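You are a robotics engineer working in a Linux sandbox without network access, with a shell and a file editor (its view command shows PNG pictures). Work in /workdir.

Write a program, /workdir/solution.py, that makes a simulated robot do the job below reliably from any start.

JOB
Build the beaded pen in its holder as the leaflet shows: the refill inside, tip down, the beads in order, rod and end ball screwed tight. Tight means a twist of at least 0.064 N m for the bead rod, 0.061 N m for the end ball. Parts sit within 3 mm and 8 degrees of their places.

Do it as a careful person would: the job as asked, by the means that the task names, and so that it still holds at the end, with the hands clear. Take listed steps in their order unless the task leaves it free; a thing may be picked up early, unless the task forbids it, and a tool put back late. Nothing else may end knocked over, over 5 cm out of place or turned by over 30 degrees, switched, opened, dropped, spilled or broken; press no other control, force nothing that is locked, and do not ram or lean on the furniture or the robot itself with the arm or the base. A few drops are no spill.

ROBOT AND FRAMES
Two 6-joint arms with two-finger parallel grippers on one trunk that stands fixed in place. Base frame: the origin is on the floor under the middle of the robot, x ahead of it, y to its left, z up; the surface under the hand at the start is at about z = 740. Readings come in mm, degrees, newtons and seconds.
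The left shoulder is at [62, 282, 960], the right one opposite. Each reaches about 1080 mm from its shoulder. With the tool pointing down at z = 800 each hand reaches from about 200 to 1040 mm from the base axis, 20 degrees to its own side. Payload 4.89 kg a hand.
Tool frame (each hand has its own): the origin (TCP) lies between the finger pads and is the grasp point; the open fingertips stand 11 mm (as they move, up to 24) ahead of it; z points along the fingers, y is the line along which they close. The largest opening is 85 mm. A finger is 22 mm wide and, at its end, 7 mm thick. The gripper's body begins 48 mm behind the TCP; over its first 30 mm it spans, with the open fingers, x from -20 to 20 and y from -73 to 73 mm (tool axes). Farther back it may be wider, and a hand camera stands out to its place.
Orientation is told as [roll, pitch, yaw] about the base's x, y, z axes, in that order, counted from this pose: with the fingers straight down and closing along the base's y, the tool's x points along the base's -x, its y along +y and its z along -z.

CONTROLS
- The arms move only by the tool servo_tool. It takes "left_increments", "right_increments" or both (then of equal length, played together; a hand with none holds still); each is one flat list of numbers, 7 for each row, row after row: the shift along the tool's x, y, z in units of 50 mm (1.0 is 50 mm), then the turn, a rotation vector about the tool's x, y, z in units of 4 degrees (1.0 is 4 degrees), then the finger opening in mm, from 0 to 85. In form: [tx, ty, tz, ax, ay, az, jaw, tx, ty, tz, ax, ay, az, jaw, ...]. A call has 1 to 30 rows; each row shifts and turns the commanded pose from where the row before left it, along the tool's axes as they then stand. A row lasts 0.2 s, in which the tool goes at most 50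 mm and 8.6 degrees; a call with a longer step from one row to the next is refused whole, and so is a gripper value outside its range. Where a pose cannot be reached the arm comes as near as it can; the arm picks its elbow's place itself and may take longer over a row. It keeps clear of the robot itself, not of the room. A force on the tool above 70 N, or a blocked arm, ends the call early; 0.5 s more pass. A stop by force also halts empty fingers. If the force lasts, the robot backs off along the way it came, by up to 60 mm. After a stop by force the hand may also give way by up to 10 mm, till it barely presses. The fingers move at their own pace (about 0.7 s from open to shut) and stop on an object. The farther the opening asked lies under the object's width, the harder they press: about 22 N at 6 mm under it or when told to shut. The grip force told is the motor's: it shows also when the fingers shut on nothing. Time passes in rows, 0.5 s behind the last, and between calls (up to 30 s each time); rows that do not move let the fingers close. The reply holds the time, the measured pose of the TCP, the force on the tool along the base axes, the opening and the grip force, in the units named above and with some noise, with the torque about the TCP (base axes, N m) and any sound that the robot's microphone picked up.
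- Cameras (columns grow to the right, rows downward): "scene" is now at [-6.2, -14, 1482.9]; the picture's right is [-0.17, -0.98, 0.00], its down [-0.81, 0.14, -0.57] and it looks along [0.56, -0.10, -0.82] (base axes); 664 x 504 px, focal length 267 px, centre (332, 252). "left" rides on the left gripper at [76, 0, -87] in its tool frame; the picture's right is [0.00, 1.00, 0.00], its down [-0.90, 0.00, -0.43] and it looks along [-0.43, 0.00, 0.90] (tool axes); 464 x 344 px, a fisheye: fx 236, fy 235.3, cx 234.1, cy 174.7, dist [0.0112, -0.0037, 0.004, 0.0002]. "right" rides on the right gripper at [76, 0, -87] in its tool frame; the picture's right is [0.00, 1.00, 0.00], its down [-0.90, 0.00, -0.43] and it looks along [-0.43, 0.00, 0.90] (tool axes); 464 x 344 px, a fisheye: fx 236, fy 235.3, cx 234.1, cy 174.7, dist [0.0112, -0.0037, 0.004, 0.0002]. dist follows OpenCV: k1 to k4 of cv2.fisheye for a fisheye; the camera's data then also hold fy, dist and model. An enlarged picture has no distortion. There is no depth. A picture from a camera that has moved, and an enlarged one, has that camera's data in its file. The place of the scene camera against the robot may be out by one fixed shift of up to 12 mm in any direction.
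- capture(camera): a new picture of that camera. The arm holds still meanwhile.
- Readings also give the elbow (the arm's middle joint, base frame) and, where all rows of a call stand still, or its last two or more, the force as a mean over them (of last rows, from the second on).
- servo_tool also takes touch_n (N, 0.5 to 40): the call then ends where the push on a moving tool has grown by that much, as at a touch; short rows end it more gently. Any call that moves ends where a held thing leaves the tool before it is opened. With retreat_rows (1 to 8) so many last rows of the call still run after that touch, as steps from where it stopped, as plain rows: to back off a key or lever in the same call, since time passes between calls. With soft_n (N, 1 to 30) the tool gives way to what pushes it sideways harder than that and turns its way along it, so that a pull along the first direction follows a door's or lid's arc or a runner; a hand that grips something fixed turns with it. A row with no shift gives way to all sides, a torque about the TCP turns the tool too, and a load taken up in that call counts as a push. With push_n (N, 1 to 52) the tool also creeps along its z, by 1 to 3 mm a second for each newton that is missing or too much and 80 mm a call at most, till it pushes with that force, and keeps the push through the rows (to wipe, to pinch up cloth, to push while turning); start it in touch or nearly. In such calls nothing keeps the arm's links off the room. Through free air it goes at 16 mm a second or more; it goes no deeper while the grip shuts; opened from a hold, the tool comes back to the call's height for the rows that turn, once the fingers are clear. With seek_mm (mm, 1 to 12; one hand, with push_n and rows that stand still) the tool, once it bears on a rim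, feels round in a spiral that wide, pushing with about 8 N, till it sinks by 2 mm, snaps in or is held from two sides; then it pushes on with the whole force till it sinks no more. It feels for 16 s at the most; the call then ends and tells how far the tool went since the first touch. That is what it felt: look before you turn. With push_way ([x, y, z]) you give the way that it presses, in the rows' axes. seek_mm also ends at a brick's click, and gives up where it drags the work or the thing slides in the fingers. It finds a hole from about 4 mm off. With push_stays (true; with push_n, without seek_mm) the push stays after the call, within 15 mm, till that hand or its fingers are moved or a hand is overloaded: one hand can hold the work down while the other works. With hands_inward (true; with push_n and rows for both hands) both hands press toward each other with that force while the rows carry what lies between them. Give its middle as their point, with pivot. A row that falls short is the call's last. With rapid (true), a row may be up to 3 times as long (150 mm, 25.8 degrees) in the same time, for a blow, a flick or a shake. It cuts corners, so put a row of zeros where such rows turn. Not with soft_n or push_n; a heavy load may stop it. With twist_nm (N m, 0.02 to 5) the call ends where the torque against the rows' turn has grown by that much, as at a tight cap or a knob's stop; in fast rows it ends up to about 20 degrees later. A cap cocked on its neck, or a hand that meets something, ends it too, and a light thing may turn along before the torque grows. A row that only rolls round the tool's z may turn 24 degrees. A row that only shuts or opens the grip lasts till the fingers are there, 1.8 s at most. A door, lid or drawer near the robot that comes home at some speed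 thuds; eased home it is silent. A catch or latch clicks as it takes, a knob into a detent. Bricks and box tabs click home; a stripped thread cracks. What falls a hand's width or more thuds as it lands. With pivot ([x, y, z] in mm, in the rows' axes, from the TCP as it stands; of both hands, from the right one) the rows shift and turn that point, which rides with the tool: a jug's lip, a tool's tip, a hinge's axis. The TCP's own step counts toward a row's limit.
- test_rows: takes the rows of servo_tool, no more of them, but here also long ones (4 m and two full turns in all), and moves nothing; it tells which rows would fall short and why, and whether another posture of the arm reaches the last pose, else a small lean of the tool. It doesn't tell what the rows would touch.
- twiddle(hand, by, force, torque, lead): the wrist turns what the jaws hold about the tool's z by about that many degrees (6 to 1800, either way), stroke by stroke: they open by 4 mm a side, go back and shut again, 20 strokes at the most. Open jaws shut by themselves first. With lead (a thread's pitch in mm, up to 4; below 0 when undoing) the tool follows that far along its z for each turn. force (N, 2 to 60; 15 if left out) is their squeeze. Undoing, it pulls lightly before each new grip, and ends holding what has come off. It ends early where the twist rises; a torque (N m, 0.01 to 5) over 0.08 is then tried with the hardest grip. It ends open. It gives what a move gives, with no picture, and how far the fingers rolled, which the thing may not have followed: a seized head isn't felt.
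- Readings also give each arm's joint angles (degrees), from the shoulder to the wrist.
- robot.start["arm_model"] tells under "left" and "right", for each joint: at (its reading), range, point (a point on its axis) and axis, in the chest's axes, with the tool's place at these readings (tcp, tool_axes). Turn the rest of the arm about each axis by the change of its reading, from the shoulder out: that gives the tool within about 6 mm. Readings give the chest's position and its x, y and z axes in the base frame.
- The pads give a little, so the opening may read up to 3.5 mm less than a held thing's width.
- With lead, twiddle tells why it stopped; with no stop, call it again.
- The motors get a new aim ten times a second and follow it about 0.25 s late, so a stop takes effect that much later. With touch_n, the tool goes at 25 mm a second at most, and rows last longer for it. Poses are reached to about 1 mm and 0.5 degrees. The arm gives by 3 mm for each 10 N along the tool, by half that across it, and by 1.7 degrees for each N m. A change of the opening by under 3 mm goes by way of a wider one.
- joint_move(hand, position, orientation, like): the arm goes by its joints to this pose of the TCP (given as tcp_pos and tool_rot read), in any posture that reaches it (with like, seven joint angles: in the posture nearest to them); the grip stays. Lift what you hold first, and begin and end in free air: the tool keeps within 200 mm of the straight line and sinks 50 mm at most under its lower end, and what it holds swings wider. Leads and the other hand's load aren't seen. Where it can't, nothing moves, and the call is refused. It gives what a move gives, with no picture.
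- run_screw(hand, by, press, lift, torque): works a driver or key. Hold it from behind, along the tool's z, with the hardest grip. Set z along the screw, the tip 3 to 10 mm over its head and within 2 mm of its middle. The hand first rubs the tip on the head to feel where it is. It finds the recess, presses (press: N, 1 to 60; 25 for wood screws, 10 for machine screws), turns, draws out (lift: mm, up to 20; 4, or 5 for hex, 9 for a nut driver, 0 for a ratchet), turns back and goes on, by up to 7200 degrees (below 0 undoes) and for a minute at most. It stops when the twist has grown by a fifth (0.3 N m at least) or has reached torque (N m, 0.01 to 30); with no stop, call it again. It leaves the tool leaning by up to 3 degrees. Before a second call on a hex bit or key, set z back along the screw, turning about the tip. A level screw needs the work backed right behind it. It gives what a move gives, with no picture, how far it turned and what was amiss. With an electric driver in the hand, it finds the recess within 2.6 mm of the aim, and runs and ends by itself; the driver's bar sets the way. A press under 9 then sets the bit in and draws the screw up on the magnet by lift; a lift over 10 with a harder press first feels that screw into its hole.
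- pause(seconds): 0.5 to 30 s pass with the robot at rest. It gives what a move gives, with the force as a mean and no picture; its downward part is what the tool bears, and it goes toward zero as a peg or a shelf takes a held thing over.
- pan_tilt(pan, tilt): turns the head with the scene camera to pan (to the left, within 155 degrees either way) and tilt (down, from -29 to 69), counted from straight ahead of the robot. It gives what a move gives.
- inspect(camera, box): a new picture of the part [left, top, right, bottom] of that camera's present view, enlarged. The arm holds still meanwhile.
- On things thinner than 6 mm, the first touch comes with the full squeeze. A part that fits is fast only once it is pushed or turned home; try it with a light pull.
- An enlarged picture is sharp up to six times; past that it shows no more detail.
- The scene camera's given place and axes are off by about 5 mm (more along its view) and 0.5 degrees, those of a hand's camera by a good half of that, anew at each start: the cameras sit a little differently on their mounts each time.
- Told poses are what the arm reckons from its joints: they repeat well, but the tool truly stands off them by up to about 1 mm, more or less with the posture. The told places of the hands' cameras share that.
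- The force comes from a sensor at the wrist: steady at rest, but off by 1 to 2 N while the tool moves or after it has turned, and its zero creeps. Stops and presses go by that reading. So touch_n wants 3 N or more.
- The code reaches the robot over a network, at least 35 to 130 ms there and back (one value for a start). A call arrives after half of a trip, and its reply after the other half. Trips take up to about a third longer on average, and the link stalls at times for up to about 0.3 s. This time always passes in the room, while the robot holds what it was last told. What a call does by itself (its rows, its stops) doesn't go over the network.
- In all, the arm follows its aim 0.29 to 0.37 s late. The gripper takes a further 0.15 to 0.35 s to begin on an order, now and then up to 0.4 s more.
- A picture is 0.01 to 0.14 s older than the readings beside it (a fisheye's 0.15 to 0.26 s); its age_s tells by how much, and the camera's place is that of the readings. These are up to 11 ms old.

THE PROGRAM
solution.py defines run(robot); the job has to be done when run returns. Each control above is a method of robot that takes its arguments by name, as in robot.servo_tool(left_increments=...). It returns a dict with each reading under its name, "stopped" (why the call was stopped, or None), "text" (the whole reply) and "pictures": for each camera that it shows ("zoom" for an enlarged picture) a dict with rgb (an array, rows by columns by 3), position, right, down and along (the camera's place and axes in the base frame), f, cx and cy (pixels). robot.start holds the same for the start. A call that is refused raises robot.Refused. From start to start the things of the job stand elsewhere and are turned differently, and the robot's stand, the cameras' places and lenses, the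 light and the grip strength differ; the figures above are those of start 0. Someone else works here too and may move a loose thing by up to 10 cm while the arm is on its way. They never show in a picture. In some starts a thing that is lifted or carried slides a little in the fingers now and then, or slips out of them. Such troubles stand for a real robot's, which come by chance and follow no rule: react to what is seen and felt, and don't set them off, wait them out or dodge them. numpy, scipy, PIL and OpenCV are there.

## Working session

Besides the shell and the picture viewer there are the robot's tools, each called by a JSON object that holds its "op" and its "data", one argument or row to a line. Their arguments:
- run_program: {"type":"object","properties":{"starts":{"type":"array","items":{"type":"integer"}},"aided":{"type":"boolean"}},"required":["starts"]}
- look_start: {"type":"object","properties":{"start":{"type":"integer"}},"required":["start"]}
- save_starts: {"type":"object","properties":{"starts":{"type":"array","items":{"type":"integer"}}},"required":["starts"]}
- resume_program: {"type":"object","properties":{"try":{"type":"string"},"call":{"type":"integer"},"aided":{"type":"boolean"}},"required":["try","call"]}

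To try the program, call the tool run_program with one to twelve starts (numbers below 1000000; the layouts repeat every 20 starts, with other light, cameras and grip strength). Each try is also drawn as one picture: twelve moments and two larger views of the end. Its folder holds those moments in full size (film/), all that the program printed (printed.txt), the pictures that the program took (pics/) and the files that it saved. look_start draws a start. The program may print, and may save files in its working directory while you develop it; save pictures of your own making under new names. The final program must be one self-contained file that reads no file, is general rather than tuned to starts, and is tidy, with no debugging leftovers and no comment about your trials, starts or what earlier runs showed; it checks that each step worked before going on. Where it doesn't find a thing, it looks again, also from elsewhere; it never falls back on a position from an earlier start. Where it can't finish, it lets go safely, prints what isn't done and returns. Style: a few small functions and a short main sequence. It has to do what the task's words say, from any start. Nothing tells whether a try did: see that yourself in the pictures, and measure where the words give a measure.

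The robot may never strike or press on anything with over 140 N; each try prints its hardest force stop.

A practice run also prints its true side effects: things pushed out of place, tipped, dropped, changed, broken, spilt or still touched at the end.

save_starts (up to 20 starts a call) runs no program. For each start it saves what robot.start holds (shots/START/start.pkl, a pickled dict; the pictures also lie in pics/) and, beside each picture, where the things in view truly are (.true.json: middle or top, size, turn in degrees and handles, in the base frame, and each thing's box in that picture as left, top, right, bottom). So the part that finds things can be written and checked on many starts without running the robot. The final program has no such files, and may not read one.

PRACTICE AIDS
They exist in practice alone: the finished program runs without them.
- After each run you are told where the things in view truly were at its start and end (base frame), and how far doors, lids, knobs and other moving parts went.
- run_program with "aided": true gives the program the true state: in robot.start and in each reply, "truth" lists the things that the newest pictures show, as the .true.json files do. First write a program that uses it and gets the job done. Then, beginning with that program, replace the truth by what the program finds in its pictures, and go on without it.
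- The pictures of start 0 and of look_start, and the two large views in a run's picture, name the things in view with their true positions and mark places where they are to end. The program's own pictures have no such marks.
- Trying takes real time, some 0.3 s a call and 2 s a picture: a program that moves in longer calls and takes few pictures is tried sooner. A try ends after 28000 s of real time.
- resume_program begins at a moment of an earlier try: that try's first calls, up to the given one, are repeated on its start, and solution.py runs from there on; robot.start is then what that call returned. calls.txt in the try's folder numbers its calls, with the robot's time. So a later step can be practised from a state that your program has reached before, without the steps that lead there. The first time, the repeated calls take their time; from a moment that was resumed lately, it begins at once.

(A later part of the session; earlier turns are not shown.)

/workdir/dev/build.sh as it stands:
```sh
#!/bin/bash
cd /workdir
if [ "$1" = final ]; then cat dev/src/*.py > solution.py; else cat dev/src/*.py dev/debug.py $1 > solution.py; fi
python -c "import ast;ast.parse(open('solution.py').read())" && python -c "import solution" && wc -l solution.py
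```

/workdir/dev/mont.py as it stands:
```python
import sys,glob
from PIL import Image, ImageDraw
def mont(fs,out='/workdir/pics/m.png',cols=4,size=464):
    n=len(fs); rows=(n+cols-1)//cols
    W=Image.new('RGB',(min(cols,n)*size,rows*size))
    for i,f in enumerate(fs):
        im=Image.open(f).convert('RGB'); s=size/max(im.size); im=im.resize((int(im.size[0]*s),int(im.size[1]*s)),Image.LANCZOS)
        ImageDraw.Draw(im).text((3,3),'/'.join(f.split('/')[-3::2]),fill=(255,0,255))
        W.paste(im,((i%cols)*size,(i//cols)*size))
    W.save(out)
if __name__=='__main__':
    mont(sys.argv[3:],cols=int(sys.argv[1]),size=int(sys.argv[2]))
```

```bash
cd /workdir && for s in 5 12 14; do echo == $s; grep -v "cannot" runs/023_start$s/log.txt | cut -c1-190 | awk '/add barrel/{f=1} f' | grep -vE "put_back|\] find" | head -52; done
```

```text
== 5
[35] add barrel
    fit36 examine m=0.81 at [444.01 214.08 796.06] tilt 1.1 d [-4.07  1.51 -0.02] [-1.1 -0.2 19. ]
    fit37 examine m=0.92 at [443.93 214.32 796.03] tilt 0.5 d [-4.15  1.76 -0.05] [-0.5 -0.1  3.7]
    fit38 examine m=0.92 at [443.82 214.48 796.04] tilt 0.2 d [-4.26  1.92 -0.03] [ -0.2  -0.  -14.5]
    tint barrel True [-0.5   0.15] [-0.5   0.12]
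[41] pick barrel
    fit39 pick m=0.84 at [444.15 215.06 805.03] tilt 0.5 d [0.24 0.66 0.  ] [-0.  0. -0.]
    tool [444.17 215.18 866.47] yaw 53 tilt 0 w 13.2 held [-0.35  0.   17.24] [-0.    0.01 -1.  ] foot [-157.87  148.91   50.16]
[47] insert barrel
  DROP barrel at row 2 of 7 [597.51 133.09 938.47]
    ! 50 None ['heard: thud'] [636.07 112.68 887.67] F [-0.3, -0.7, 0.9] w 19.2
  TROUBLE in insert barrel [51]: dropped on purpose
[53] on_pen barrel
    fit40 on_pen m=0.11 at [633.16 117.86 807.69] tilt 0.4 d [-2.82  4.88 -0.38] [-0.4 -0.1 -0. ]
    RISE barrel None lean 0.0 
[60] survey barrel
    survey 41 wood [ 0.11 -0.32  5.29]
    fit45 examine m=0.54 at [564.05 119.71 745.47] tilt 97.6 d [ 3.87 -1.68 -0.11] [  2.9   7.2 -20.8]
    fit52 examine m=0.49 at [556.88 122.7  746.09] tilt 87.1 d [-3.3   1.31  0.52] [ 3.8  1.1 16.1]
    fit53 examine m=0.63 at [551.84 124.91 746.63] tilt 84.6 d [-8.34  3.51  1.05] [ 5.   3.8 -3.5]
    fit54 examine m=0.48 at [557.51 122.61 745.77] tilt 83.4 d [-2.67  1.21  0.2 ] [  3.7   6.1 -20.8]
    fit61 examine m=0.63 at [557.23 122.41 746.34] tilt 95.7 d [-2.95  1.01  0.77] [ 5.7  3.2 16.7]
    fit62 examine m=0.64 at [557.04 122.55 746.28] tilt 96.2 d [-3.14  1.15  0.7 ] [ 5.2  4.7 -2.9]
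    tint barrel True [-1.03  0.34] [-0.87  0.32]
[78] pick barrel
    fit63 pick m=0.40 at [565.26 118.56 745.3 ] tilt 96.2 d [-0.03 -0.53  0.  ] [-0.  0. -0.]
    tool [563.39 119.68 811.13] yaw 158 tilt 12 w 14.9 held [ 6.94  0.   20.13] [ 0.99  0.   -0.1 ] foot [-113.2    60.83   57.45]
[85] insert barrel
    fit64 measure_held m=0.51 at [634.91 114.75 869.4 ] tilt 1.1 d [-0.21 -0.11 -1.34] [-0.6 -1.  -0.2]
    fit65 measure_held m=0.52 at [632.18 118.24 866.31] tilt 8.3 d [-3.74 -0.45 -5.42] [ 0.2  8.3 -0.9]
    fit66 measure_held m=0.37 at [628.6  120.54 869.05] tilt 7.2 d [-1.43  0.68 -9.79] [-0.3  7.2  0.6]
    fit67 measure_held m=0.36 at [629.5  121.39 869.88] tilt 9.8 d [-0.61 -0.56 -9.9 ] [-0.1  9.8 -0.7]
    ! 93 TOUCH [] [623.01 128.03 832.14] F [0.8, 0.0, -0.7] w 14.9
[93] rock barrel
    rocked [623.41 127.13 831.14] [1.5, -2.7, 2.6] 14.9
    fit68 measure_held m=0.52 at [634.77 114.21 868.76] tilt 0.2 d [ 0.41  0.16 -0.44] [-0.3  0.3 -0. ]
    fit69 measure_held m=0.52 at [632.27 117.31 865.23] tilt 8.9 d [-3.47 -0.1  -4.06] [ 0.4  9.4 -0.5]
    fit70 measure_held m=0.39 at [629.22 119.69 867.62] tilt 7.8 d [-1.45  0.52 -8.09] [ 0.8  8.2 -0.3]
    fit71 measure_held m=0.37 at [629.33 120.85 869.17] tilt 10.7 d [ 0.02 -0.34 -9.  ] [-0.  11.1 -0.5]
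    ! 98 TOUCH [] [623.57 126.37 806.65] F [0.1, 1.4, 2.3] w 14.9
    tool [623.57 126.37 806.65] yaw 133 tilt 85 w 14.9 held [ 7.14  0.05 18.35] [ 1.   -0.   -0.09] foot [ 0.23 -0.55 13.01]
[100] on_pen barrel
    fit72 on_pen m=0.20 at [631.86 115.94 809.76] tilt 0.9 d [-4.13  2.97  1.69] [-0.5  0.8  0. ]
    RISE barrel None lean 0.0 
[108] survey barrel
    survey 73 wood [ 0.11 -0.32  5.34]
  TROUBLE in find barrel [141]: it is not to be seen
[141] survey barrel
    survey 116 wood [ 0.11 -0.31  5.34]
  TROUBLE in find barrel [159]: it is not to be seen
[159] survey barrel
    survey 138 wood [ 0.11 -0.31  4.99]
== 12
[35] add barrel
    fit36 examine m=0.68 at [451.99  25.61 797.  ] tilt 0.7 d [-3.17  2.33  0.21] [ 0.1 -0.7 17.2]
    fit37 examine m=0.86 at [451.57  25.53 796.96] tilt 0.1 d [-3.58  2.25  0.16] [-0.   0.1  4.3]
    fit38 examine m=0.87 at [451.54  25.54 796.96] tilt 0.2 d [-3.61  2.26  0.16] [ -0.    0.2 -15.2]
    tint barrel True [-0.56  0.18] [-0.7   0.16]
[41] pick barrel
    fit39 pick m=0.76 at [451.93  25.5  805.96] tilt 0.2 d [ 0.36 -0.04  0.  ] [ 0. -0. -0.]
    tool [452.11  25.36 868.07] yaw 55 tilt 0 w 12.9 held [-0.49  0.   17.01] [-0.   -0.01 -1.  ] foot [-120.32  124.52   51.26]
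[47] insert barrel
  DROP barrel at row 1 of 6 [562.92 -41.82 939.96]
    ! 50 None ['heard: thud, thud'] [599.41 -64.64 886.97] F [0.1, -0.5, -0.9] w 19.2
  TROUBLE in insert barrel [51]: dropped on purpose
[53] on_pen barrel
    fit40 on_pen m=0.09 at [605.27 -67.19 806.86] tilt 0.3 d [ 4.92 -3.24 -1.93] [-0.1 -0.3  0. ]
    RISE barrel None lean 0.0 
[60] survey barrel
    survey 41 wood [ 0.09 -0.31  5.44]
  TROUBLE in find barrel [78]: it is not to be seen
[78] survey barrel
    survey 63 wood [ 0.09 -0.31  5.36]
    fit72 examine m=0.60 at [ 563.87 -101.3   746.45] tilt 90.0 d [-3.44  3.69  0.15] [ 0.1 -0.3 16.7]
    fit73 examine m=0.61 at [ 563.89 -101.42  746.39] tilt 90.0 d [-3.42  3.57  0.09] [-0.   0.1 -3.3]
    fit74 examine m=0.49 at [ 563.65 -100.36  746.51] tilt 87.1 d [-3.66  4.63  0.21] [  4.3  -0.6 -20.7]
    fit81 examine m=0.71 at [ 570.32 -114.    746.29] tilt 89.8 d [ 3.   -9.01 -0.01] [-0.1 -0.3 16.5]
    fit82 examine m=0.71 at [ 570.33 -113.99  746.3 ] tilt 89.9 d [ 3.02 -9.    0.  ] [ 0.1 -0.3 -3.4]
    fit83 examine m=0.61 at [ 566.41 -105.07  746.63] tilt 93.8 d [-0.91 -0.08  0.33] [  6.8  -2.1 -20.6]
    tint barrel True [-0.99  0.32] [-0.9   0.34]
[97] pick barrel
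    fit85 pick m=0.87 at [ 574.66 -122.12  746.32] tilt 89.9 d [ 0.31 -0.08  0.  ] [-0. -0. -0.]
    tool [ 574.65 -122.59  811.03] yaw 116 tilt 0 w 14.7 held [ 0.05  0.   19.62] [ 1.   -0.   -0.01] foot [-52.06   8.67  51.52]
[104] insert barrel
    fit86 measure_held m=0.52 at [602.04 -65.8  869.14] tilt 1.0 d [-1.73  0.16 -3.07] [ 0.   0.9 -0.3]
    fit87 measure_held m=0.54 at [603.63 -67.24 870.24] tilt 0.7 d [-0.63  0.27 -5.22] [-0.  -0.3 -0.6]
    fit88 measure_held m=0.78 at [603.9  -67.57 870.52] tilt 0.2 d [-0.35  0.23 -5.63] [ 1.2 -0.1 -0.2]
    fit89 measure_held m=0.69 at [603.65 -67.85 870.53] tilt 0.8 d [-0.35 -0.14 -5.66] [-0.9 -0.2  0.8]
    ! 111 TOUCH [] [606.66 -77.56 834.29] F [0.0, -2.1, -8.0] w 13.3
[111] rock barrel
    rocked [605.96 -76.66 823.69] [-0.8, -0.5, 3.1] 13.3
    tool [605.96 -76.66 823.69] yaw -67 tilt 90 w 13.3 held [-0.3   0.23 13.98] [ 1.   -0.01 -0.  ] foot [ 0.54  0.17 23.55]
[114] on_pen barrel
    fit90 on_pen m=0.82 at [600.74 -63.83 808.12] tilt 0.0 d [ 0.38  0.12 -0.68] [-0. -0.  0.]
    tint barrel True [-0.65  0.24] [-0.57  0.14]
    fit91 measure_mouth m=0.81 at [600.79 -63.78 826.44] tilt 0.4 d [0.06 0.04 0.24] [-0.  0. -0.]
    RISE barrel 0.32 lean 0.5 
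[122] add refill
    fit92 examine m=0.96 at [490.42   0.11 820.14] tilt 2.1 d [-0.85 -0.77  0.34] [-0.6  2.  -0. ]
    tint refill True [-0.23  0.74] [-0.24  0.71]
[129] pick refill
    fit93 pick m=0.87 at [490.17  -0.29 812.14] tilt 2.1 d [ 0.03 -0.32  0.  ] [ 0. -0.  0.]
    tool [489.9    0.68 874.07] yaw 36 tilt 0 w 5.6 held [ 0.31  0.   17.82] [-0.04 -0.01 -1.  ] foot [-92.89  90.69  49.81]
[135] insert refill
  DROP refill at row 2 of 4 [600.63 -63.73 927.02]
== 14
[35] add barrel
    fit36 examine m=0.81 at [408.34  14.95 796.5 ] tilt 0.4 d [-3.8  0.7  0.1] [  0.4  -0.  -11.4]
    fit37 examine m=0.66 at [408.01  14.46 796.49] tilt 0.9 d [-4.12  0.2   0.09] [-0.5  0.8 19. ]
    fit38 examine m=0.82 at [408.28  14.75 796.47] tilt 0.1 d [-3.85  0.49  0.07] [0.1 0.1 6.3]
    tint barrel True [-0.4   0.14] [-0.4   0.15]
[41] pick barrel
    fit39 pick m=0.95 at [408.67  14.9  805.47] tilt 0.1 d [0.37 0.16 0.  ] [ 0.  0. -0.]
    tool [408.62  15.12 866.9 ] yaw 76 tilt 0 w 13.3 held [ 0.23  0.   16.93] [ 0.   -0.01 -1.  ] foot [-140.88   80.89   50.57]
[47] insert barrel
  DROP barrel at row 3 of 6 [564.9  -29.23 927.47]
    ! 50 None ['heard: thud'] [564.62 -29.18 887.3 ] F [0.1, -0.3, -0.6] w 19.0
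  TROUBLE in insert barrel [51]: dropped on purpose
[53] on_pen barrel
    fit40 on_pen m=0.16 at [570.36 -33.19 802.63] tilt 0.1 d [ 5.57 -3.73 -5.77] [-0.1 -0.   0. ]
    RISE barrel None lean 0.0 
[60] survey barrel
    survey 41 wood [ 0.17 -0.42  5.21]
  TROUBLE in find barrel [106]: it is not to be seen
[106] survey barrel
    survey 105 wood [ 0.2  -0.42  4.92]
  TROUBLE in find barrel [139]: it is not to be seen
[139] survey barrel
    survey 148 wood [ 0.17 -0.42  5.23]
  TROUBLE in find barrel [171]: it is not to be seen
[171] survey barrel
    survey 191 wood [ 0.17 -0.4   4.9 ]
  TROUBLE in find barrel [204]: it is not to be seen
  TROUBLE in add barrel [204]: the barrel could not be put in its place
Not done (skipped): barrel
Not done: barrel, refill, bead rod - the barrel could not be put in its place
END built 0 troubles 6 calls 205 time 382.8 real 545 cpu 143
```

```bash
cd /workdir && python dev/mont.py 4 400 runs/023_start5/fit053a* runs/023_start5/fit062a* runs/023_start5/fit062b* runs/023_start5/fit064a* runs/023_start5/fit072a* runs/023_start12/fit082a* runs/023_start12/fit088a* runs/023_start14/fit040a* runs/023_start14/fit040b* runs/023_start14/fit041_s* runs/023_start12/fit041_s* runs/023_start5/fit073_s*
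```

```text
(no output)
```

View /workdir/pics/m.png

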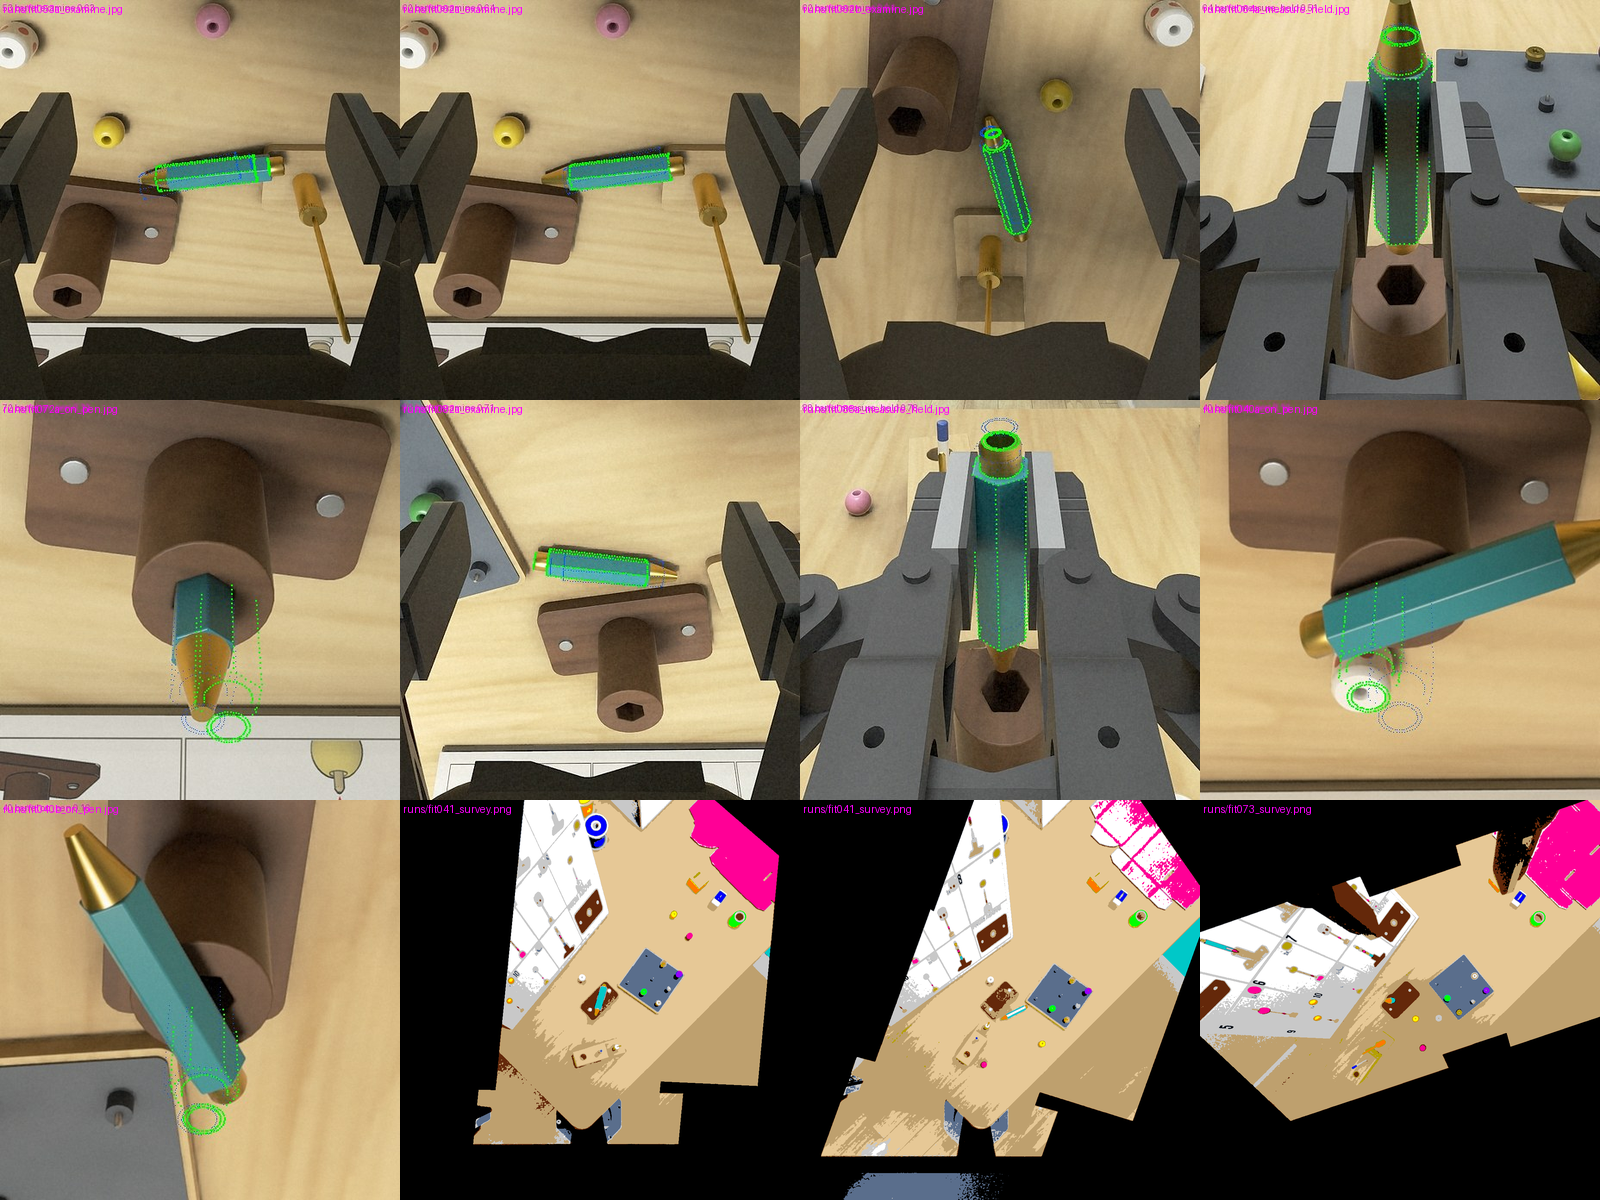

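```bash
cd /workdir; (cat dev/drop.py; echo "MODE, SALT, ATTEMPTS = 'short', 0, 4") > dev/x.py; dev/build.sh dev/x.py
```

```text
1163 solution.py
```

{"op": "run_program", "data": {
  "starts": [16,18,19,2,9,10]
}}

```text
start 16: the program ran to its end; ended at 951 s after 627 calls; force stops 0; side effects: pen end on the floor; picture: runs/024_start16/film.png
truly, at the start (base frame, mm): pen barrel middle [473.0, 131.0, 785.0], turned -81.0 degrees; ink refill middle [481.0, 86.0, 785.0], turned -81.0 degrees; pink bead middle [671.0, -161.0, 747.0], turned -128.0 degrees; dotted bead middle [590.0, -54.0, 748.0], turned 101.0 degrees; yellow bead middle [546.0, -11.0, 747.0], turned 88.0 degrees; bead rod middle [487.0, 40.0, 790.0], turned -81.0 degrees; pen parts rack middle [480.0, 87.0, 758.0], turned -81.0 degrees; beaded pen leaflet middle [845.0, 195.0, 873.0], turned -32.0 degrees; purple bead middle [722.0, -135.0, 761.0], turned -58.0 degrees; green bead middle [714.0, -29.0, 761.0], turned -58.0 degrees; bead board middle [740.0, -68.0, 749.0], turned -58.0 degrees
truly, at the end (base frame, mm): pen barrel middle [671.0, 77.0, 787.0], turned -108.0 degrees; ink refill middle [671.0, 78.0, 800.0], turned -82.0 degrees; pink bead middle [671.0, 77.0, 853.0], turned -108.0 degrees; dotted bead middle [671.0, 76.0, 874.0], turned 94.0 degrees; yellow bead middle [671.0, 76.0, 889.0], turned 160.0 degrees; bead rod middle [671.0, 77.0, 864.0], turned -35.0 degrees; purple bead middle [722.0, -135.0, 761.0], turned -58.0 degrees; green bead middle [714.0, -28.0, 761.0], turned -59.0 degrees; bead board middle [740.0, -68.0, 749.0], turned -58.0 degrees; green tape middle [894.0, -301.0, 749.0], turned -155.0 degrees; eraser middle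 [947.0, -248.0, 748.0], turned -37.0 degrees; notepad middle [1000.0, -195.0, 748.0], turned -49.0 degrees; beaded pen leaflet middle [845.0, 195.0, 873.0], turned -32.0 degrees; club box left front ear middle [952.0, -372.0, 741.0], turned to -0.0 degrees (shut 90.0, open 0.0); club box left side middle [1010.0, -314.0, 741.0], turned to 0.0 degrees (shut 90.0, open 0.0)
truly, parts that move: club box left front ear turns from 90 (shut) to 0 (open) degrees: -0 at the start, -0 to -0 on the way, -0 at the end; club box left side turns from 90 (shut) to 0 (open) degrees: 0 at the start, 0 to 0 on the way, 0 at the end; club box left back ear turns from 90 (shut) to 0 (open) degrees: 0 at the start, 0 to 0 on the way, 0 at the end; club box left lid wing turns from 90 (shut) to 0 (open) degrees: 0 at the start, 0 to 0 on the way, 0 at the end
Not done (skipped): second spacer
Not done (skipped): end ball
Not done: end ball - the end ball could not be put in its place
END built 8 troubles 15 calls 627 time 951.1 real 1237 cpu 104

start 18: the program ran to its end; ended at 1003 s after 703 calls; force stops 0; side effects: none; picture: runs/024_start18/film.png
truly, at the start (base frame, mm): pen barrel middle [461.0, 113.0, 785.0], turned -59.0 degrees; ink refill middle [486.0, 75.0, 785.0], turned -59.0 degrees; pink bead middle [670.0, -18.0, 747.0], turned 9.0 degrees; gold spacer middle [619.0, -179.0, 757.0], turned -62.0 degrees; dotted bead middle [482.0, -132.0, 748.0], turned 78.0 degrees; yellow bead middle [496.0, -58.0, 747.0], turned 23.0 degrees; bead rod middle [509.0, 35.0, 790.0], turned -59.0 degrees; beaded pen leaflet middle [724.0, 204.0, 873.0], turned -34.0 degrees; purple bead middle [663.0, -262.0, 761.0], turned -62.0 degrees; pen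 parts rack middle [485.0, 75.0, 758.0], turned -59.0 degrees; green bead middle [663.0, -155.0, 761.0], turned -62.0 degrees; bead board middle [685.0, -197.0, 749.0], turned -62.0 degrees; green tape middle [788.0, -407.0, 749.0], turned -155.0 degrees; eraser middle [841.0, -354.0, 748.0], turned -37.0 degrees
truly, at the end (base frame, mm): pen barrel middle [565.0, -29.0, 788.0], turned -45.0 degrees; ink refill middle [566.0, -29.0, 800.0], turned -62.0 degrees; pink bead middle [566.0, -28.0, 853.0], turned -61.0 degrees; gold spacer middle [567.0, -29.0, 863.0], turned -53.0 degrees; dotted bead middle [567.0, -28.0, 874.0], turned 49.0 degrees; yellow bead middle [568.0, -29.0, 889.0], turned 11.0 degrees; bead rod middle [567.0, -29.0, 864.0], turned -15.0 degrees; end ball middle [516.0, 3.0, 746.0], turned -60.0 degrees; pen parts rack middle [486.0, 74.0, 758.0], turned -58.0 degrees; beaded pen leaflet middle [724.0, 204.0, 873.0], turned -34.0 degrees; green bead middle [663.0, -155.0, 761.0], turned -62.0 degrees; bead board middle [685.0, -197.0, 749.0], turned -62.0 degrees; purple bead middle [663.0, -262.0, 761.0], turned -62.0 degrees
truly, parts that move: club box left side turns from 90 (shut) to 0 (open) degrees: 0 at the start, 0 to 0 on the way, -0 at the end; club box left front ear turns from 90 (shut) to 0 (open) degrees: -0 at the start, -0 to -0 on the way, 0 at the end; club box left back ear turns from 90 (shut) to 0 (open) degrees: 0 at the start, 0 to 0 on the way, 0 at the end; club box front wall turns from 90 (shut) to 0 (open) degrees: -0 at the start, -0 to -0 on the way, -0 at the end; club box wall top turns from 90 (shut) to 0 (open) degrees: -0 at the start, -0 to -0 on the way, -0 at the end; club box left lid wing turns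 from 90 (shut) to 0 (open) degrees: 0 at the start, 0 to 0 on the way, 0 at the end; club box back wall turns from 90 (shut) to 0 (open) degrees: -0 at the start, -0 to -0 on the way, 0 at the end; club box lid turns from 90 (shut) to 0 (open) degrees: -0 at the start, -0 to -0 on the way, -0 at the end
Not done (skipped): second spacer
Not done (skipped): yellow bead
Not done (skipped): end ball
Not done: end ball - the end ball could not be put in its place
END built 8 troubles 16 calls 703 time 1002.8 real 1399 cpu 95

start 19: the program crashed; ended at 293 s after 176 calls; force stops 0; side effects: pen bead pink is still touched; picture: runs/024_start19/film.png
truly, at the start (base frame, mm): pen barrel middle [475.0, 124.0, 785.0], turned -76.0 degrees; ink refill middle [487.0, 80.0, 785.0], turned -76.0 degrees; pink bead middle [896.0, -70.0, 747.0], turned 7.0 degrees; gold spacer middle [668.0, -115.0, 757.0], turned -45.0 degrees; dotted bead middle [804.0, -47.0, 748.0], turned 120.0 degrees; yellow bead middle [552.0, -60.0, 747.0], turned 27.0 degrees; bead rod middle [498.0, 35.0, 790.0], turned -76.0 degrees; beaded pen leaflet middle [808.0, 284.0, 873.0], turned -62.0 degrees; pen parts rack middle [486.0, 81.0, 758.0], turned -76.0 degrees; purple bead middle [735.0, -181.0, 761.0], turned -45.0 degrees; green bead middle [703.0, -80.0, 761.0], turned -45.0 degrees; bead board middle [737.0, -113.0, 749.0], turned -45.0 degrees
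truly, at the end (base frame, mm): pen barrel middle [636.0, 42.0, 787.0], turned -49.0 degrees; ink refill middle [635.0, 42.0, 800.0], turned -80.0 degrees; pink bead middle [896.0, -69.0, 772.0], turned 8.0 degrees; gold spacer middle [668.0, -115.0, 757.0], turned -45.0 degrees; dotted bead middle [804.0, -47.0, 748.0], turned 120.0 degrees; gold spacer middle [770.0, -146.0, 757.0], turned -45.0 degrees; yellow bead middle [552.0, -60.0, 747.0], turned 27.0 degrees; bead rod middle [636.0, 42.0, 864.0], turned -43.0 degrees; bead board middle [737.0, -113.0, 749.0], turned -45.0 degrees; notepad middle [964.0, -231.0, 748.0], turned -49.0 degrees; green bead middle [703.0, -80.0, 761.0], turned -45.0 degrees; purple bead middle [735.0, -181.0, 761.0], turned -45.0 degrees; eraser middle [911.0, -284.0, 748.0], turned -37.0 degrees; blue ribbon spool middle [1092.0, 52.0, 754.0], turned 135.0 degrees; club box left back ear middle [1030.0, -294.0, 741.0], turned to 0.0 degrees (shut 90.0, open 0.0); club box left lid wing middle [1092.0, -247.0, 741.0], turned to 0.0 degrees (shut 90.0, open 0.0)
truly, parts that move: club box left back ear turns from 90 (shut) to 0 (open) degrees: 0 at the start, 0 to 0 on the way, 0 at the end; club box left side turns from 90 (shut) to 0 (open) degrees: 0 at the start, 0 to 0 on the way, 0 at the end; club box left lid wing turns from 90 (shut) to 0 (open) degrees: 0 at the start, 0 to 0 on the way, 0 at the end
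Traceback (most recent call last):
  File "solution.py", line 1162, in run
    _run2(robot)
    ~~~~~^^^^^^^
  File "solution.py", line 1126, in run
    t0 = _time.time(); _run(_Robot(robot)); print('END built', len(_S['bench'].built), 'troubles', _S['trouble'], 'calls', _S['calls'], 'time', _S['t'], 'real %.0f' % (_time.time() - t0), 'cpu %.0f' % _time.process_time())
                       ~~~~^^^^^^^^^^^^^^^
  File "solution.py", line 1032, in run
    add(bench, part)
    ~~~^^^^^^^^^^^^^
  File "solution.py", line 1148, in add
    try: return _add(bench, part)
                ~~~~^^^^^^^^^^^^^
  File "solution.py", line 1102, in g
    try: r = f(bench, *a, **k)
             ~^^^^^^^^^^^^^^^^
  File "solution.py", line 1013, in add
    insert(bench, part, pick(bench, part, find(bench, part, afresh=attempt > 0)))
    ~~~~~~^^^^^^^^^^^^^^^^^^^^^^^^^^^^^^^^^^^^^^^^^^^^^^^^^^^^^^^^^^^^^^^^^^^^^^^
  File "solution.py", line 1102, in g
    try: r = f(bench, *a, **k)
             ~^^^^^^^^^^^^^^^^
  File "solution.py", line 932, in insert
    yaw = yaw_of(bench.go(roomiest(options, bench.blocks("pen", "post"), gripper(part.width), 40), 0,
                 ~~~~~~~~^^^^^^^^^^^^^^^^^^^^^^^^^^^^^^^^^^^^^^^^^^^^^^^^^^^^^^^^^^^^^^^^^^^^^^^^^^^^
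  File "solution.py", line 1135, in _dropgo
    goal = next(g for g in goals if hand.can(*self.route(raised(g, above), np.vstack([gripper(hand.width), *load])), g))
StopIteration

start 2: the program ran to its end; ended at 1004 s after 600 calls; force stops 0; side effects: none; picture: runs/024_start2/film.png
truly, at the start (base frame, mm): pen barrel middle [488.0, 197.0, 785.0], turned -67.0 degrees; ink refill middle [507.0, 156.0, 785.0], turned -67.0 degrees; pink bead middle [545.0, 284.0, 747.0], turned -141.0 degrees; dotted bead middle [563.0, 68.0, 748.0], turned 114.0 degrees; bead rod middle [524.0, 113.0, 790.0], turned -67.0 degrees; beaded pen leaflet middle [731.0, 332.0, 873.0], turned -51.0 degrees; green bead middle [696.0, -1.0, 761.0], turned -10.0 degrees; pen parts rack middle [506.0, 156.0, 758.0], turned -67.0 degrees; purple bead middle [780.0, -67.0, 761.0], turned -10.0 degrees; bead board middle [742.0, -9.0, 749.0], turned -10.0 degrees; green tape middle [823.0, -231.0, 749.0], turned -155.0 degrees
truly, at the end (base frame, mm): pen barrel middle [600.0, 148.0, 788.0], turned -45.0 degrees; ink refill middle [600.0, 147.0, 800.0], turned -64.0 degrees; pink bead middle [599.0, 146.0, 853.0], turned -87.0 degrees; gold spacer middle [598.0, 146.0, 863.0], turned -9.0 degrees; dotted bead middle [598.0, 146.0, 874.0], turned -163.0 degrees; gold spacer middle [670.0, 85.0, 743.0], turned 86.0 degrees; yellow bead middle [551.0, 387.0, 748.0], turned 175.0 degrees; bead rod middle [599.0, 146.0, 864.0], turned -24.0 degrees; end ball middle [598.0, 146.0, 908.0], turned 40.0 degrees; green bead middle [696.0, -1.0, 761.0], turned -10.0 degrees; beaded pen leaflet middle [731.0, 332.0, 873.0], turned -51.0 degrees; pen parts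 rack middle [506.0, 156.0, 758.0], turned -67.0 degrees; bead board middle [742.0, -9.0, 749.0], turned -10.0 degrees; purple bead middle [780.0, -67.0, 761.0], turned -10.0 degrees
truly, parts that move: club box left back ear turns from 90 (shut) to 0 (open) degrees: 0 at the start, 0 to 0 on the way, 0 at the end; club box left side turns from 90 (shut) to 0 (open) degrees: 0 at the start, 0 to 0 on the way, 0 at the end; club box left front ear turns from 90 (shut) to 0 (open) degrees: -0 at the start, -0 to -0 on the way, -0 at the end; club box left lid wing turns from 90 (shut) to 0 (open) degrees: 0 at the start, 0 to 0 on the way, 0 at the end; club box back wall turns from 90 (shut) to 0 (open) degrees: -0 at the start, -0 to -0 on the way, -0 at the end
Not done (skipped): second spacer
Not done (skipped): yellow bead
Not done (skipped): end ball
Not done: end ball - the end ball could not be put in its place
END built 8 troubles 18 calls 600 time 1003.7 real 1398 cpu 107

start 9: the program ran to its end; ended at 1074 s after 618 calls; force stops 0; side effects: pen bead pink on the floor; picture: runs/024_start9/film.png
truly, at the start (base frame, mm): pen barrel middle [416.0, 180.0, 785.0], turned -69.0 degrees; ink refill middle [434.0, 138.0, 785.0], turned -69.0 degrees; pink bead middle [519.0, 315.0, 747.0], turned -122.0 degrees; gold spacer middle [622.0, 73.0, 757.0], turned -54.0 degrees; dotted bead middle [494.0, 44.0, 748.0], turned 22.0 degrees; gold spacer middle [718.0, 27.0, 757.0], turned -54.0 degrees; yellow bead middle [596.0, 97.0, 747.0], turned 172.0 degrees; bead rod middle [449.0, 94.0, 790.0], turned -69.0 degrees; end ball middle [650.0, 35.0, 760.0], turned -54.0 degrees; beaded pen leaflet middle [747.0, 352.0,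 873.0], turned -48.0 degrees; purple bead middle [678.0, -3.0, 761.0], turned -54.0 degrees; green bead middle [662.0, 102.0, 761.0], turned -54.0 degrees; bead board middle [690.0, 65.0, 749.0], turned -54.0 degrees; green tape middle [788.0, -195.0, 749.0], turned -155.0 degrees; pen parts rack middle [432.0, 138.0, 758.0], turned -69.0 degrees; eraser middle [841.0, -142.0, 748.0], turned -37.0 degrees
truly, at the end (base frame, mm): pen barrel middle [565.0, 183.0, 788.0], turned -47.0 degrees; ink refill middle [565.0, 184.0, 800.0], turned -65.0 degrees; pink bead middle [204.0, 887.0, 8.0], turned -145.0 degrees; gold spacer middle [566.0, 144.0, 751.0], turned 8.0 degrees; dotted bead middle [565.0, 184.0, 860.0], turned 44.0 degrees; gold spacer middle [565.0, 184.0, 849.0], turned -62.0 degrees; yellow bead middle [566.0, 184.0, 875.0], turned -149.0 degrees; bead rod middle [566.0, 184.0, 864.0], turned -30.0 degrees; end ball middle [566.0, 184.0, 908.0], turned -32.0 degrees; pen parts rack middle [432.0, 138.0, 758.0], turned -69.0 degrees; beaded pen leaflet middle [747.0, 352.0, 873.0], turned -48.0 degrees; green bead middle [662.0, 102.0, 761.0], turned -54.0 degrees; bead board middle [690.0, 65.0, 749.0], turned -54.0 degrees; purple bead middle [678.0, -3.0, 761.0], turned -54.0 degrees
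truly, parts that move: club box left side turns from 90 (shut) to 0 (open) degrees: 0 at the start, 0 to 0 on the way, 0 at the end; club box left front ear turns from 90 (shut) to 0 (open) degrees: -0 at the start, -0 to -0 on the way, -0 at the end; club box inner wall turns from 90 (shut) to 0 (open) degrees: -0 at the start, -0 to -0 on the way, -0 at the end; club box wall top turns from 90 (shut) to 0 (open) degrees: -0 at the start, -0 to -0 on the way, -0 at the end; club box front wall turns from 90 (shut) to 0 (open) degrees: -0 at the start, -0 to -0 on the way, -0 at the end; club box left back ear turns from 90 (shut) to 0 (open) degrees: 0 at the start, 0 to 0 on the way, 0 at the end; club box left lid wing turns from 90 (shut) to 0 (open) degrees: 0 at the start, 0 to 0 on the way, 0 at the end; club box back wall turns from 90 (shut) to 0 (open) degrees: -0 at the start, -0 to -0 on the way, -0 at the end
Not done (skipped): pink bead
Not done (skipped): dotted bead
Not done (skipped): second spacer
Not done (skipped): yellow bead
END built 9 troubles 26 calls 618 time 1073.5 real 1451 cpu 114

start 10: the program ran to its end; ended at 949 s after 591 calls; force stops 0; side effects: none; picture: runs/024_start10/film.png
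truly, at the start (base frame, mm): pen barrel middle [389.0, 89.0, 785.0], turned -22.0 degrees; ink refill middle [432.0, 73.0, 785.0], turned -22.0 degrees; pink bead middle [737.0, 36.0, 748.0], turned 79.0 degrees; gold spacer middle [579.0, -28.0, 757.0], turned -45.0 degrees; dotted bead middle [722.0, -155.0, 748.0], turned 118.0 degrees; gold spacer middle [681.0, -59.0, 757.0], turned -45.0 degrees; yellow bead middle [503.0, 75.0, 748.0], turned -55.0 degrees; bead rod middle [474.0, 54.0, 790.0], turned -22.0 degrees; end ball middle [612.0, -62.0, 760.0], turned -45.0 degrees; beaded pen leaflet middle [736.0, 227.0, 873.0], turned -37.0 degrees; green tape middle [788.0, -266.0, 749.0], turned -155.0 degrees; club box left front ear middle [846.0, -336.0, 741.0], turned to -0.0 degrees (shut 90.0, open 0.0); eraser middle [841.0, -213.0, 748.0], turned -37.0 degrees; purple bead middle [645.0, -95.0, 761.0], turned -45.0 degrees; club box left side middle [904.0, -278.0, 741.0], turned to 0.0 degrees (shut 90.0, open 0.0); club box inner wall middle [892.0, -451.0, 741.0], turned to -0.0 degrees (shut 90.0, open 0.0)
truly, at the end (base frame, mm): pen barrel middle [565.0, 112.0, 788.0], turned -45.0 degrees; ink refill middle [565.0, 113.0, 800.0], turned -23.0 degrees; pink bead middle [565.0, 113.0, 853.0], turned -51.0 degrees; gold spacer middle [566.0, 113.0, 885.0], turned -48.0 degrees; dotted bead middle [566.0, 113.0, 874.0], turned 72.0 degrees; gold spacer middle [565.0, 113.0, 863.0], turned -53.0 degrees; yellow bead middle [446.0, 110.0, 748.0], turned 81.0 degrees; bead rod middle [566.0, 113.0, 864.0], turned 22.0 degrees; end ball middle [566.0, 161.0, 747.0], turned -162.0 degrees; pen parts rack middle [431.0, 72.0, 758.0], turned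 -22.0 degrees; green bead middle [615.0, 8.0, 761.0], turned -28.0 degrees; beaded pen leaflet middle [736.0, 227.0, 873.0], turned -37.0 degrees; bead board middle [648.0, -26.0, 749.0], turned -45.0 degrees; purple bead middle [646.0, -95.0, 761.0], turned -45.0 degrees
truly, parts that move: club box left front ear turns from 90 (shut) to 0 (open) degrees: -0 at the start, -0 to -0 on the way, -0 at the end; club box left side turns from 90 (shut) to 0 (open) degrees: 0 at the start, 0 to 0 on the way, 0 at the end; club box inner wall turns from 90 (shut) to 0 (open) degrees: -0 at the start, -0 to -0 on the way, -0 at the end; club box wall top turns from 90 (shut) to 0 (open) degrees: -0 at the start, -0 to -0 on the way, -0 at the end; club box left back ear turns from 90 (shut) to 0 (open) degrees: 0 at the start, 0 to 0 on the way, 0 at the end
Not done (skipped): yellow bead
Not done (skipped): end ball
Not done: end ball - the end ball could not be put in its place
END built 8 troubles 14 calls 591 time 948.8 real 1310 cpu 86
```

```bash
cd /workdir; for s in 16 18 2 9 10; do echo == $s; grep -E "DROP|TROUBLE|RISE|skipped|bore" runs/024_start$s/log.txt | awk '/DROP/{f=1} f' | grep -v "on purpose" | grep -v "TROUBLE in add" | sed -E 's/ +/ /g; s/TROUBLE in //; s/ lean.*//' | cut -c1-70 | tr '\n' '|' | sed 's/| DROP/\n DROP/g'; echo; done; tail -12 runs/024_start19/log.txt | cut -c1-200
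```

```text
== 16
 DROP pink bead at row 2 of 7 [671.63 -2.08 958.91]| RISE pink bead None| bore [ 0.01 -0.01 1. ] 1.74| RISE pink bead -0.2| find first spacer [200]: it is not to be seen
 DROP first spacer at row 3 of 6 [671.04 76.56 954.82]| RISE first spacer None| RISE first spacer -0.84
 DROP dotted bead at row 4 of 5 [670.88 76.08 951.39]| RISE dotted bead -1.18| find second spacer [297]: it is not to be seen| find second spacer [338]: it is not to be seen| find second spacer [379]: it is not to be seen| find second spacer [421]: it is not to be seen|Not done (skipped): second spacer| bore [ 0. -0. 1.] 1.67
 DROP yellow bead at row 0 of 5 [608.39 32.86 959.03]| RISE yellow bead None| bore [-0.84 -0.21 0.5 ] 1.61| RISE yellow bead -1.28
 DROP end ball at row 6 of 6 [671.36 76.43 947.16]| RISE end ball None| find end ball [544]: it is not to be seen| find end ball [585]: it is not to be seen| find end ball [626]: it is not to be seen|Not done (skipped): end ball|
== 18
 DROP pink bead at row 0 of 4 [600.48 -25.37 959.48]| RISE pink bead None| bore [0.73 0.61 0.31] 0.73| RISE pink bead 0.77
 DROP first spacer at row 5 of 7 [565.75 -29.79 944.57]| RISE first spacer None| RISE first spacer -0.36
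 DROP dotted bead at row 2 of 4 [566.32 -29.37 951.16]| RISE dotted bead -0.44| find second spacer [281]: it is not to be seen
 DROP second spacer at row 3 of 4 [565.67 -26.77 944.25]| RISE second spacer None| find second spacer [339]: it is not to be seen| insert second spacer [426]: it does not go on| RISE second spacer None|Not done (skipped): second spacer| find yellow bead [445]: it is not to be seen| find yellow bead [462]: it is not to be seen| find yellow bead [479]: it is not to be seen| find yellow bead [496]: it is not to be seen|Not done (skipped): yellow bead
 DROP end ball at row 2 of 6 [580.88 -66.85 957.77]| RISE end ball None| RISE end ball None| find end ball [644]: it is not to be seen| RISE end ball None|Not done (skipped): end ball|
== 2
 DROP pink bead at row 4 of 5 [601.01 146.95 951.4 ]| RISE pink bead 0.84| find first spacer [169]: it is not to be seen
 DROP first spacer at row 2 of 7 [663.03 91.88 955.82]| RISE first spacer None| RISE first spacer 0.55
 DROP dotted bead at row 1 of 3 [600.41 147.33 951.26]| RISE dotted bead None| RISE dotted bead 0.15| find second spacer [297]: it is not to be seen| find second spacer [338]: it is not to be seen| find second spacer [379]: it is not to be seen| find second spacer [421]: it is not to be seen|Not done (skipped): second spacer| bore [ 0.02 -0.01 -1. ] 1.71
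 DROP yellow bead at row 4 of 8 [637.33 121.78 958.83]| RISE yellow bead None| bore [ 0.81 -0.45 -0.37] 0.57| pick yellow bead [460]: the hand cannot get there| bore [ 0.81 -0.43 -0.4 ] 0.62| pick yellow bead [475]: the hand cannot get there| bore [ 0.81 -0.42 -0.41] 0.64| pick yellow bead [490]: the hand cannot get there|Not done (skipped): yellow bead| find end ball [503]: it is not to be seen| find end ball [544]: it is not to be seen
 DROP end ball at row 7 of 7 [601.02 148.68 948.23]| RISE end ball 3.17| RISE end ball 0.34|Not done (skipped): end ball|
== 9
 DROP pink bead at row 5 of 5 [565.23 182.78 951.19]| RISE pink bead None| find pink bead [208]: it is not to be seen| find pink bead [213]: it is not to be seen| survey pink bead [216]: the hand cannot get there| find pink bead [216]: the hand cannot get there|Not done (skipped): pink bead
 DROP first spacer at row 0 of 4 [583.84 146.18 954.63]| RISE first spacer None| RISE first spacer 0.38
 DROP dotted bead at row 4 of 5 [565.52 183.77 951.73]| RISE dotted bead None| find dotted bead [336]: it is not to be seen| find dotted bead [377]: it is not to be seen| find dotted bead [418]: it is not to be seen|Not done (skipped): dotted bead| find second spacer [430]: it is not to be seen| survey second spacer [433]: the hand cannot get there| find second spacer [433]: the hand cannot get there
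 DROP second spacer at row 4 of 11 [565.43 151.9 958.57]| RISE second spacer -4.61| RISE second spacer -4.91|Not done (skipped): second spacer| bore [ 0. -0.03 1. ] 1.58
 DROP yellow bead at row 10 of 12 [569.07 186.11 950.46]| RISE yellow bead None| bore [ 0.15 -0.9 -0.42] 0.77| RISE yellow bead None| find yellow bead [545]: it is not to be seen| find yellow bead [574]: it is not to be seen|Not done (skipped): yellow bead
 DROP end ball at row 6 of 7 [566.35 183.41 947.96]| RISE end ball 2.55| RISE end ball 0.06|
== 10
 DROP pink bead at row 4 of 15 [657.2 75.17 949.56]| RISE pink bead None| bore [-0.02 0.02 -1. ] 1.8| RISE pink bead 0.05
 DROP first spacer at row 6 of 6 [564.16 112.08 944.54]| RISE first spacer 0.02| find dotted bead [227]: it is not to be seen
 DROP dotted bead at row 2 of 8 [631.62 -1.63 971.31]| RISE dotted bead None| RISE dotted bead -0.65
 DROP second spacer at row 0 of 5 [571.03 42.1 956.43]| RISE second spacer None| RISE second spacer -0.3| bore [ 0.92 -0.36 0.12] 0.26| bore [ 0.89 -0.28 0.36] 0.76| pick yellow bead [371]: the hand cannot get there| bore [ 0.93 -0.35 0.13] 0.31| bore [-0.89 0.35 -0.3 ] 0.77| pick yellow bead [386]: the hand cannot get there| bore [ 0.93 -0.35 0.13] 0.3| bore [ 0.9 -0.31 0.3 ] 0.81| pick yellow bead [400]: the hand cannot get there| bore [ 0.91 -0.38 0.14] 0.28| bore [ 0.9 -0.28 0.34] 0.69| pick yellow bead [414]: the hand cannot get there|Not done (skipped): yellow bead
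 DROP end ball at row 2 of 7 [580.01 54.11 957.4 ]| RISE end ball None| insert end ball [490]: it does not go on| RISE end ball None| RISE end ball None| bore [ 0.91 0.41 -0.02] 0.78| pick end ball [590]: the hand cannot get there|Not done (skipped): end ball|
    cannot row 4 (row 4: joint 3 at its end (1 is at the shoulder); short by 43.0 mm and 0.0 degrees; another po
    cannot row 4 (row 4: joint 3 at its end (1 is at the shoulder); short by 43.0 mm and 0.0 degrees; another po
    cannot row 4 (row 4: joint 3 at its end (1 is at the shoulder); short by 43.0 mm and 0.0 degrees; another po
    cannot row 4 (row 4: joint 3 at its end (1 is at the shoulder); short by 43.0 mm and 0.0 degrees; another po
    cannot row 4 (row 4: joint 3 at its end (1 is at the shoulder); short by 43.0 mm and 0.0 degrees; another po
    cannot row 4 (row 4: joint 3 at its end (1 is at the shoulder); short by 43.0 mm and 0.0 degrees; another po
    cannot row 4 (row 4: joint 3 at its end (1 is at the shoulder); short by 43.0 mm and 0.0 degrees; another po
    cannot row 4 (row 4: joint 3 at its end (1 is at the shoulder); short by 43.0 mm and 0.0 degrees; another po
    cannot row 4 (row 4: joint 3 at its end (1 is at the shoulder); short by 43.0 mm and 0.0 degrees; another po
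    cannot row 4 (row 4: joint 3 at its end (1 is at the shoulder); short by 43.0 mm and 0.0 degrees; another po
    cannot row 4 (row 4: joint 3 at its end (1 is at the shoulder); short by 43.0 mm and 0.0 degrees; another po
    cannot row 4 (row 4: joint 3 at its end (1 is at the shoulder); short by 43.0 mm and 0.0 degrees; another po
```

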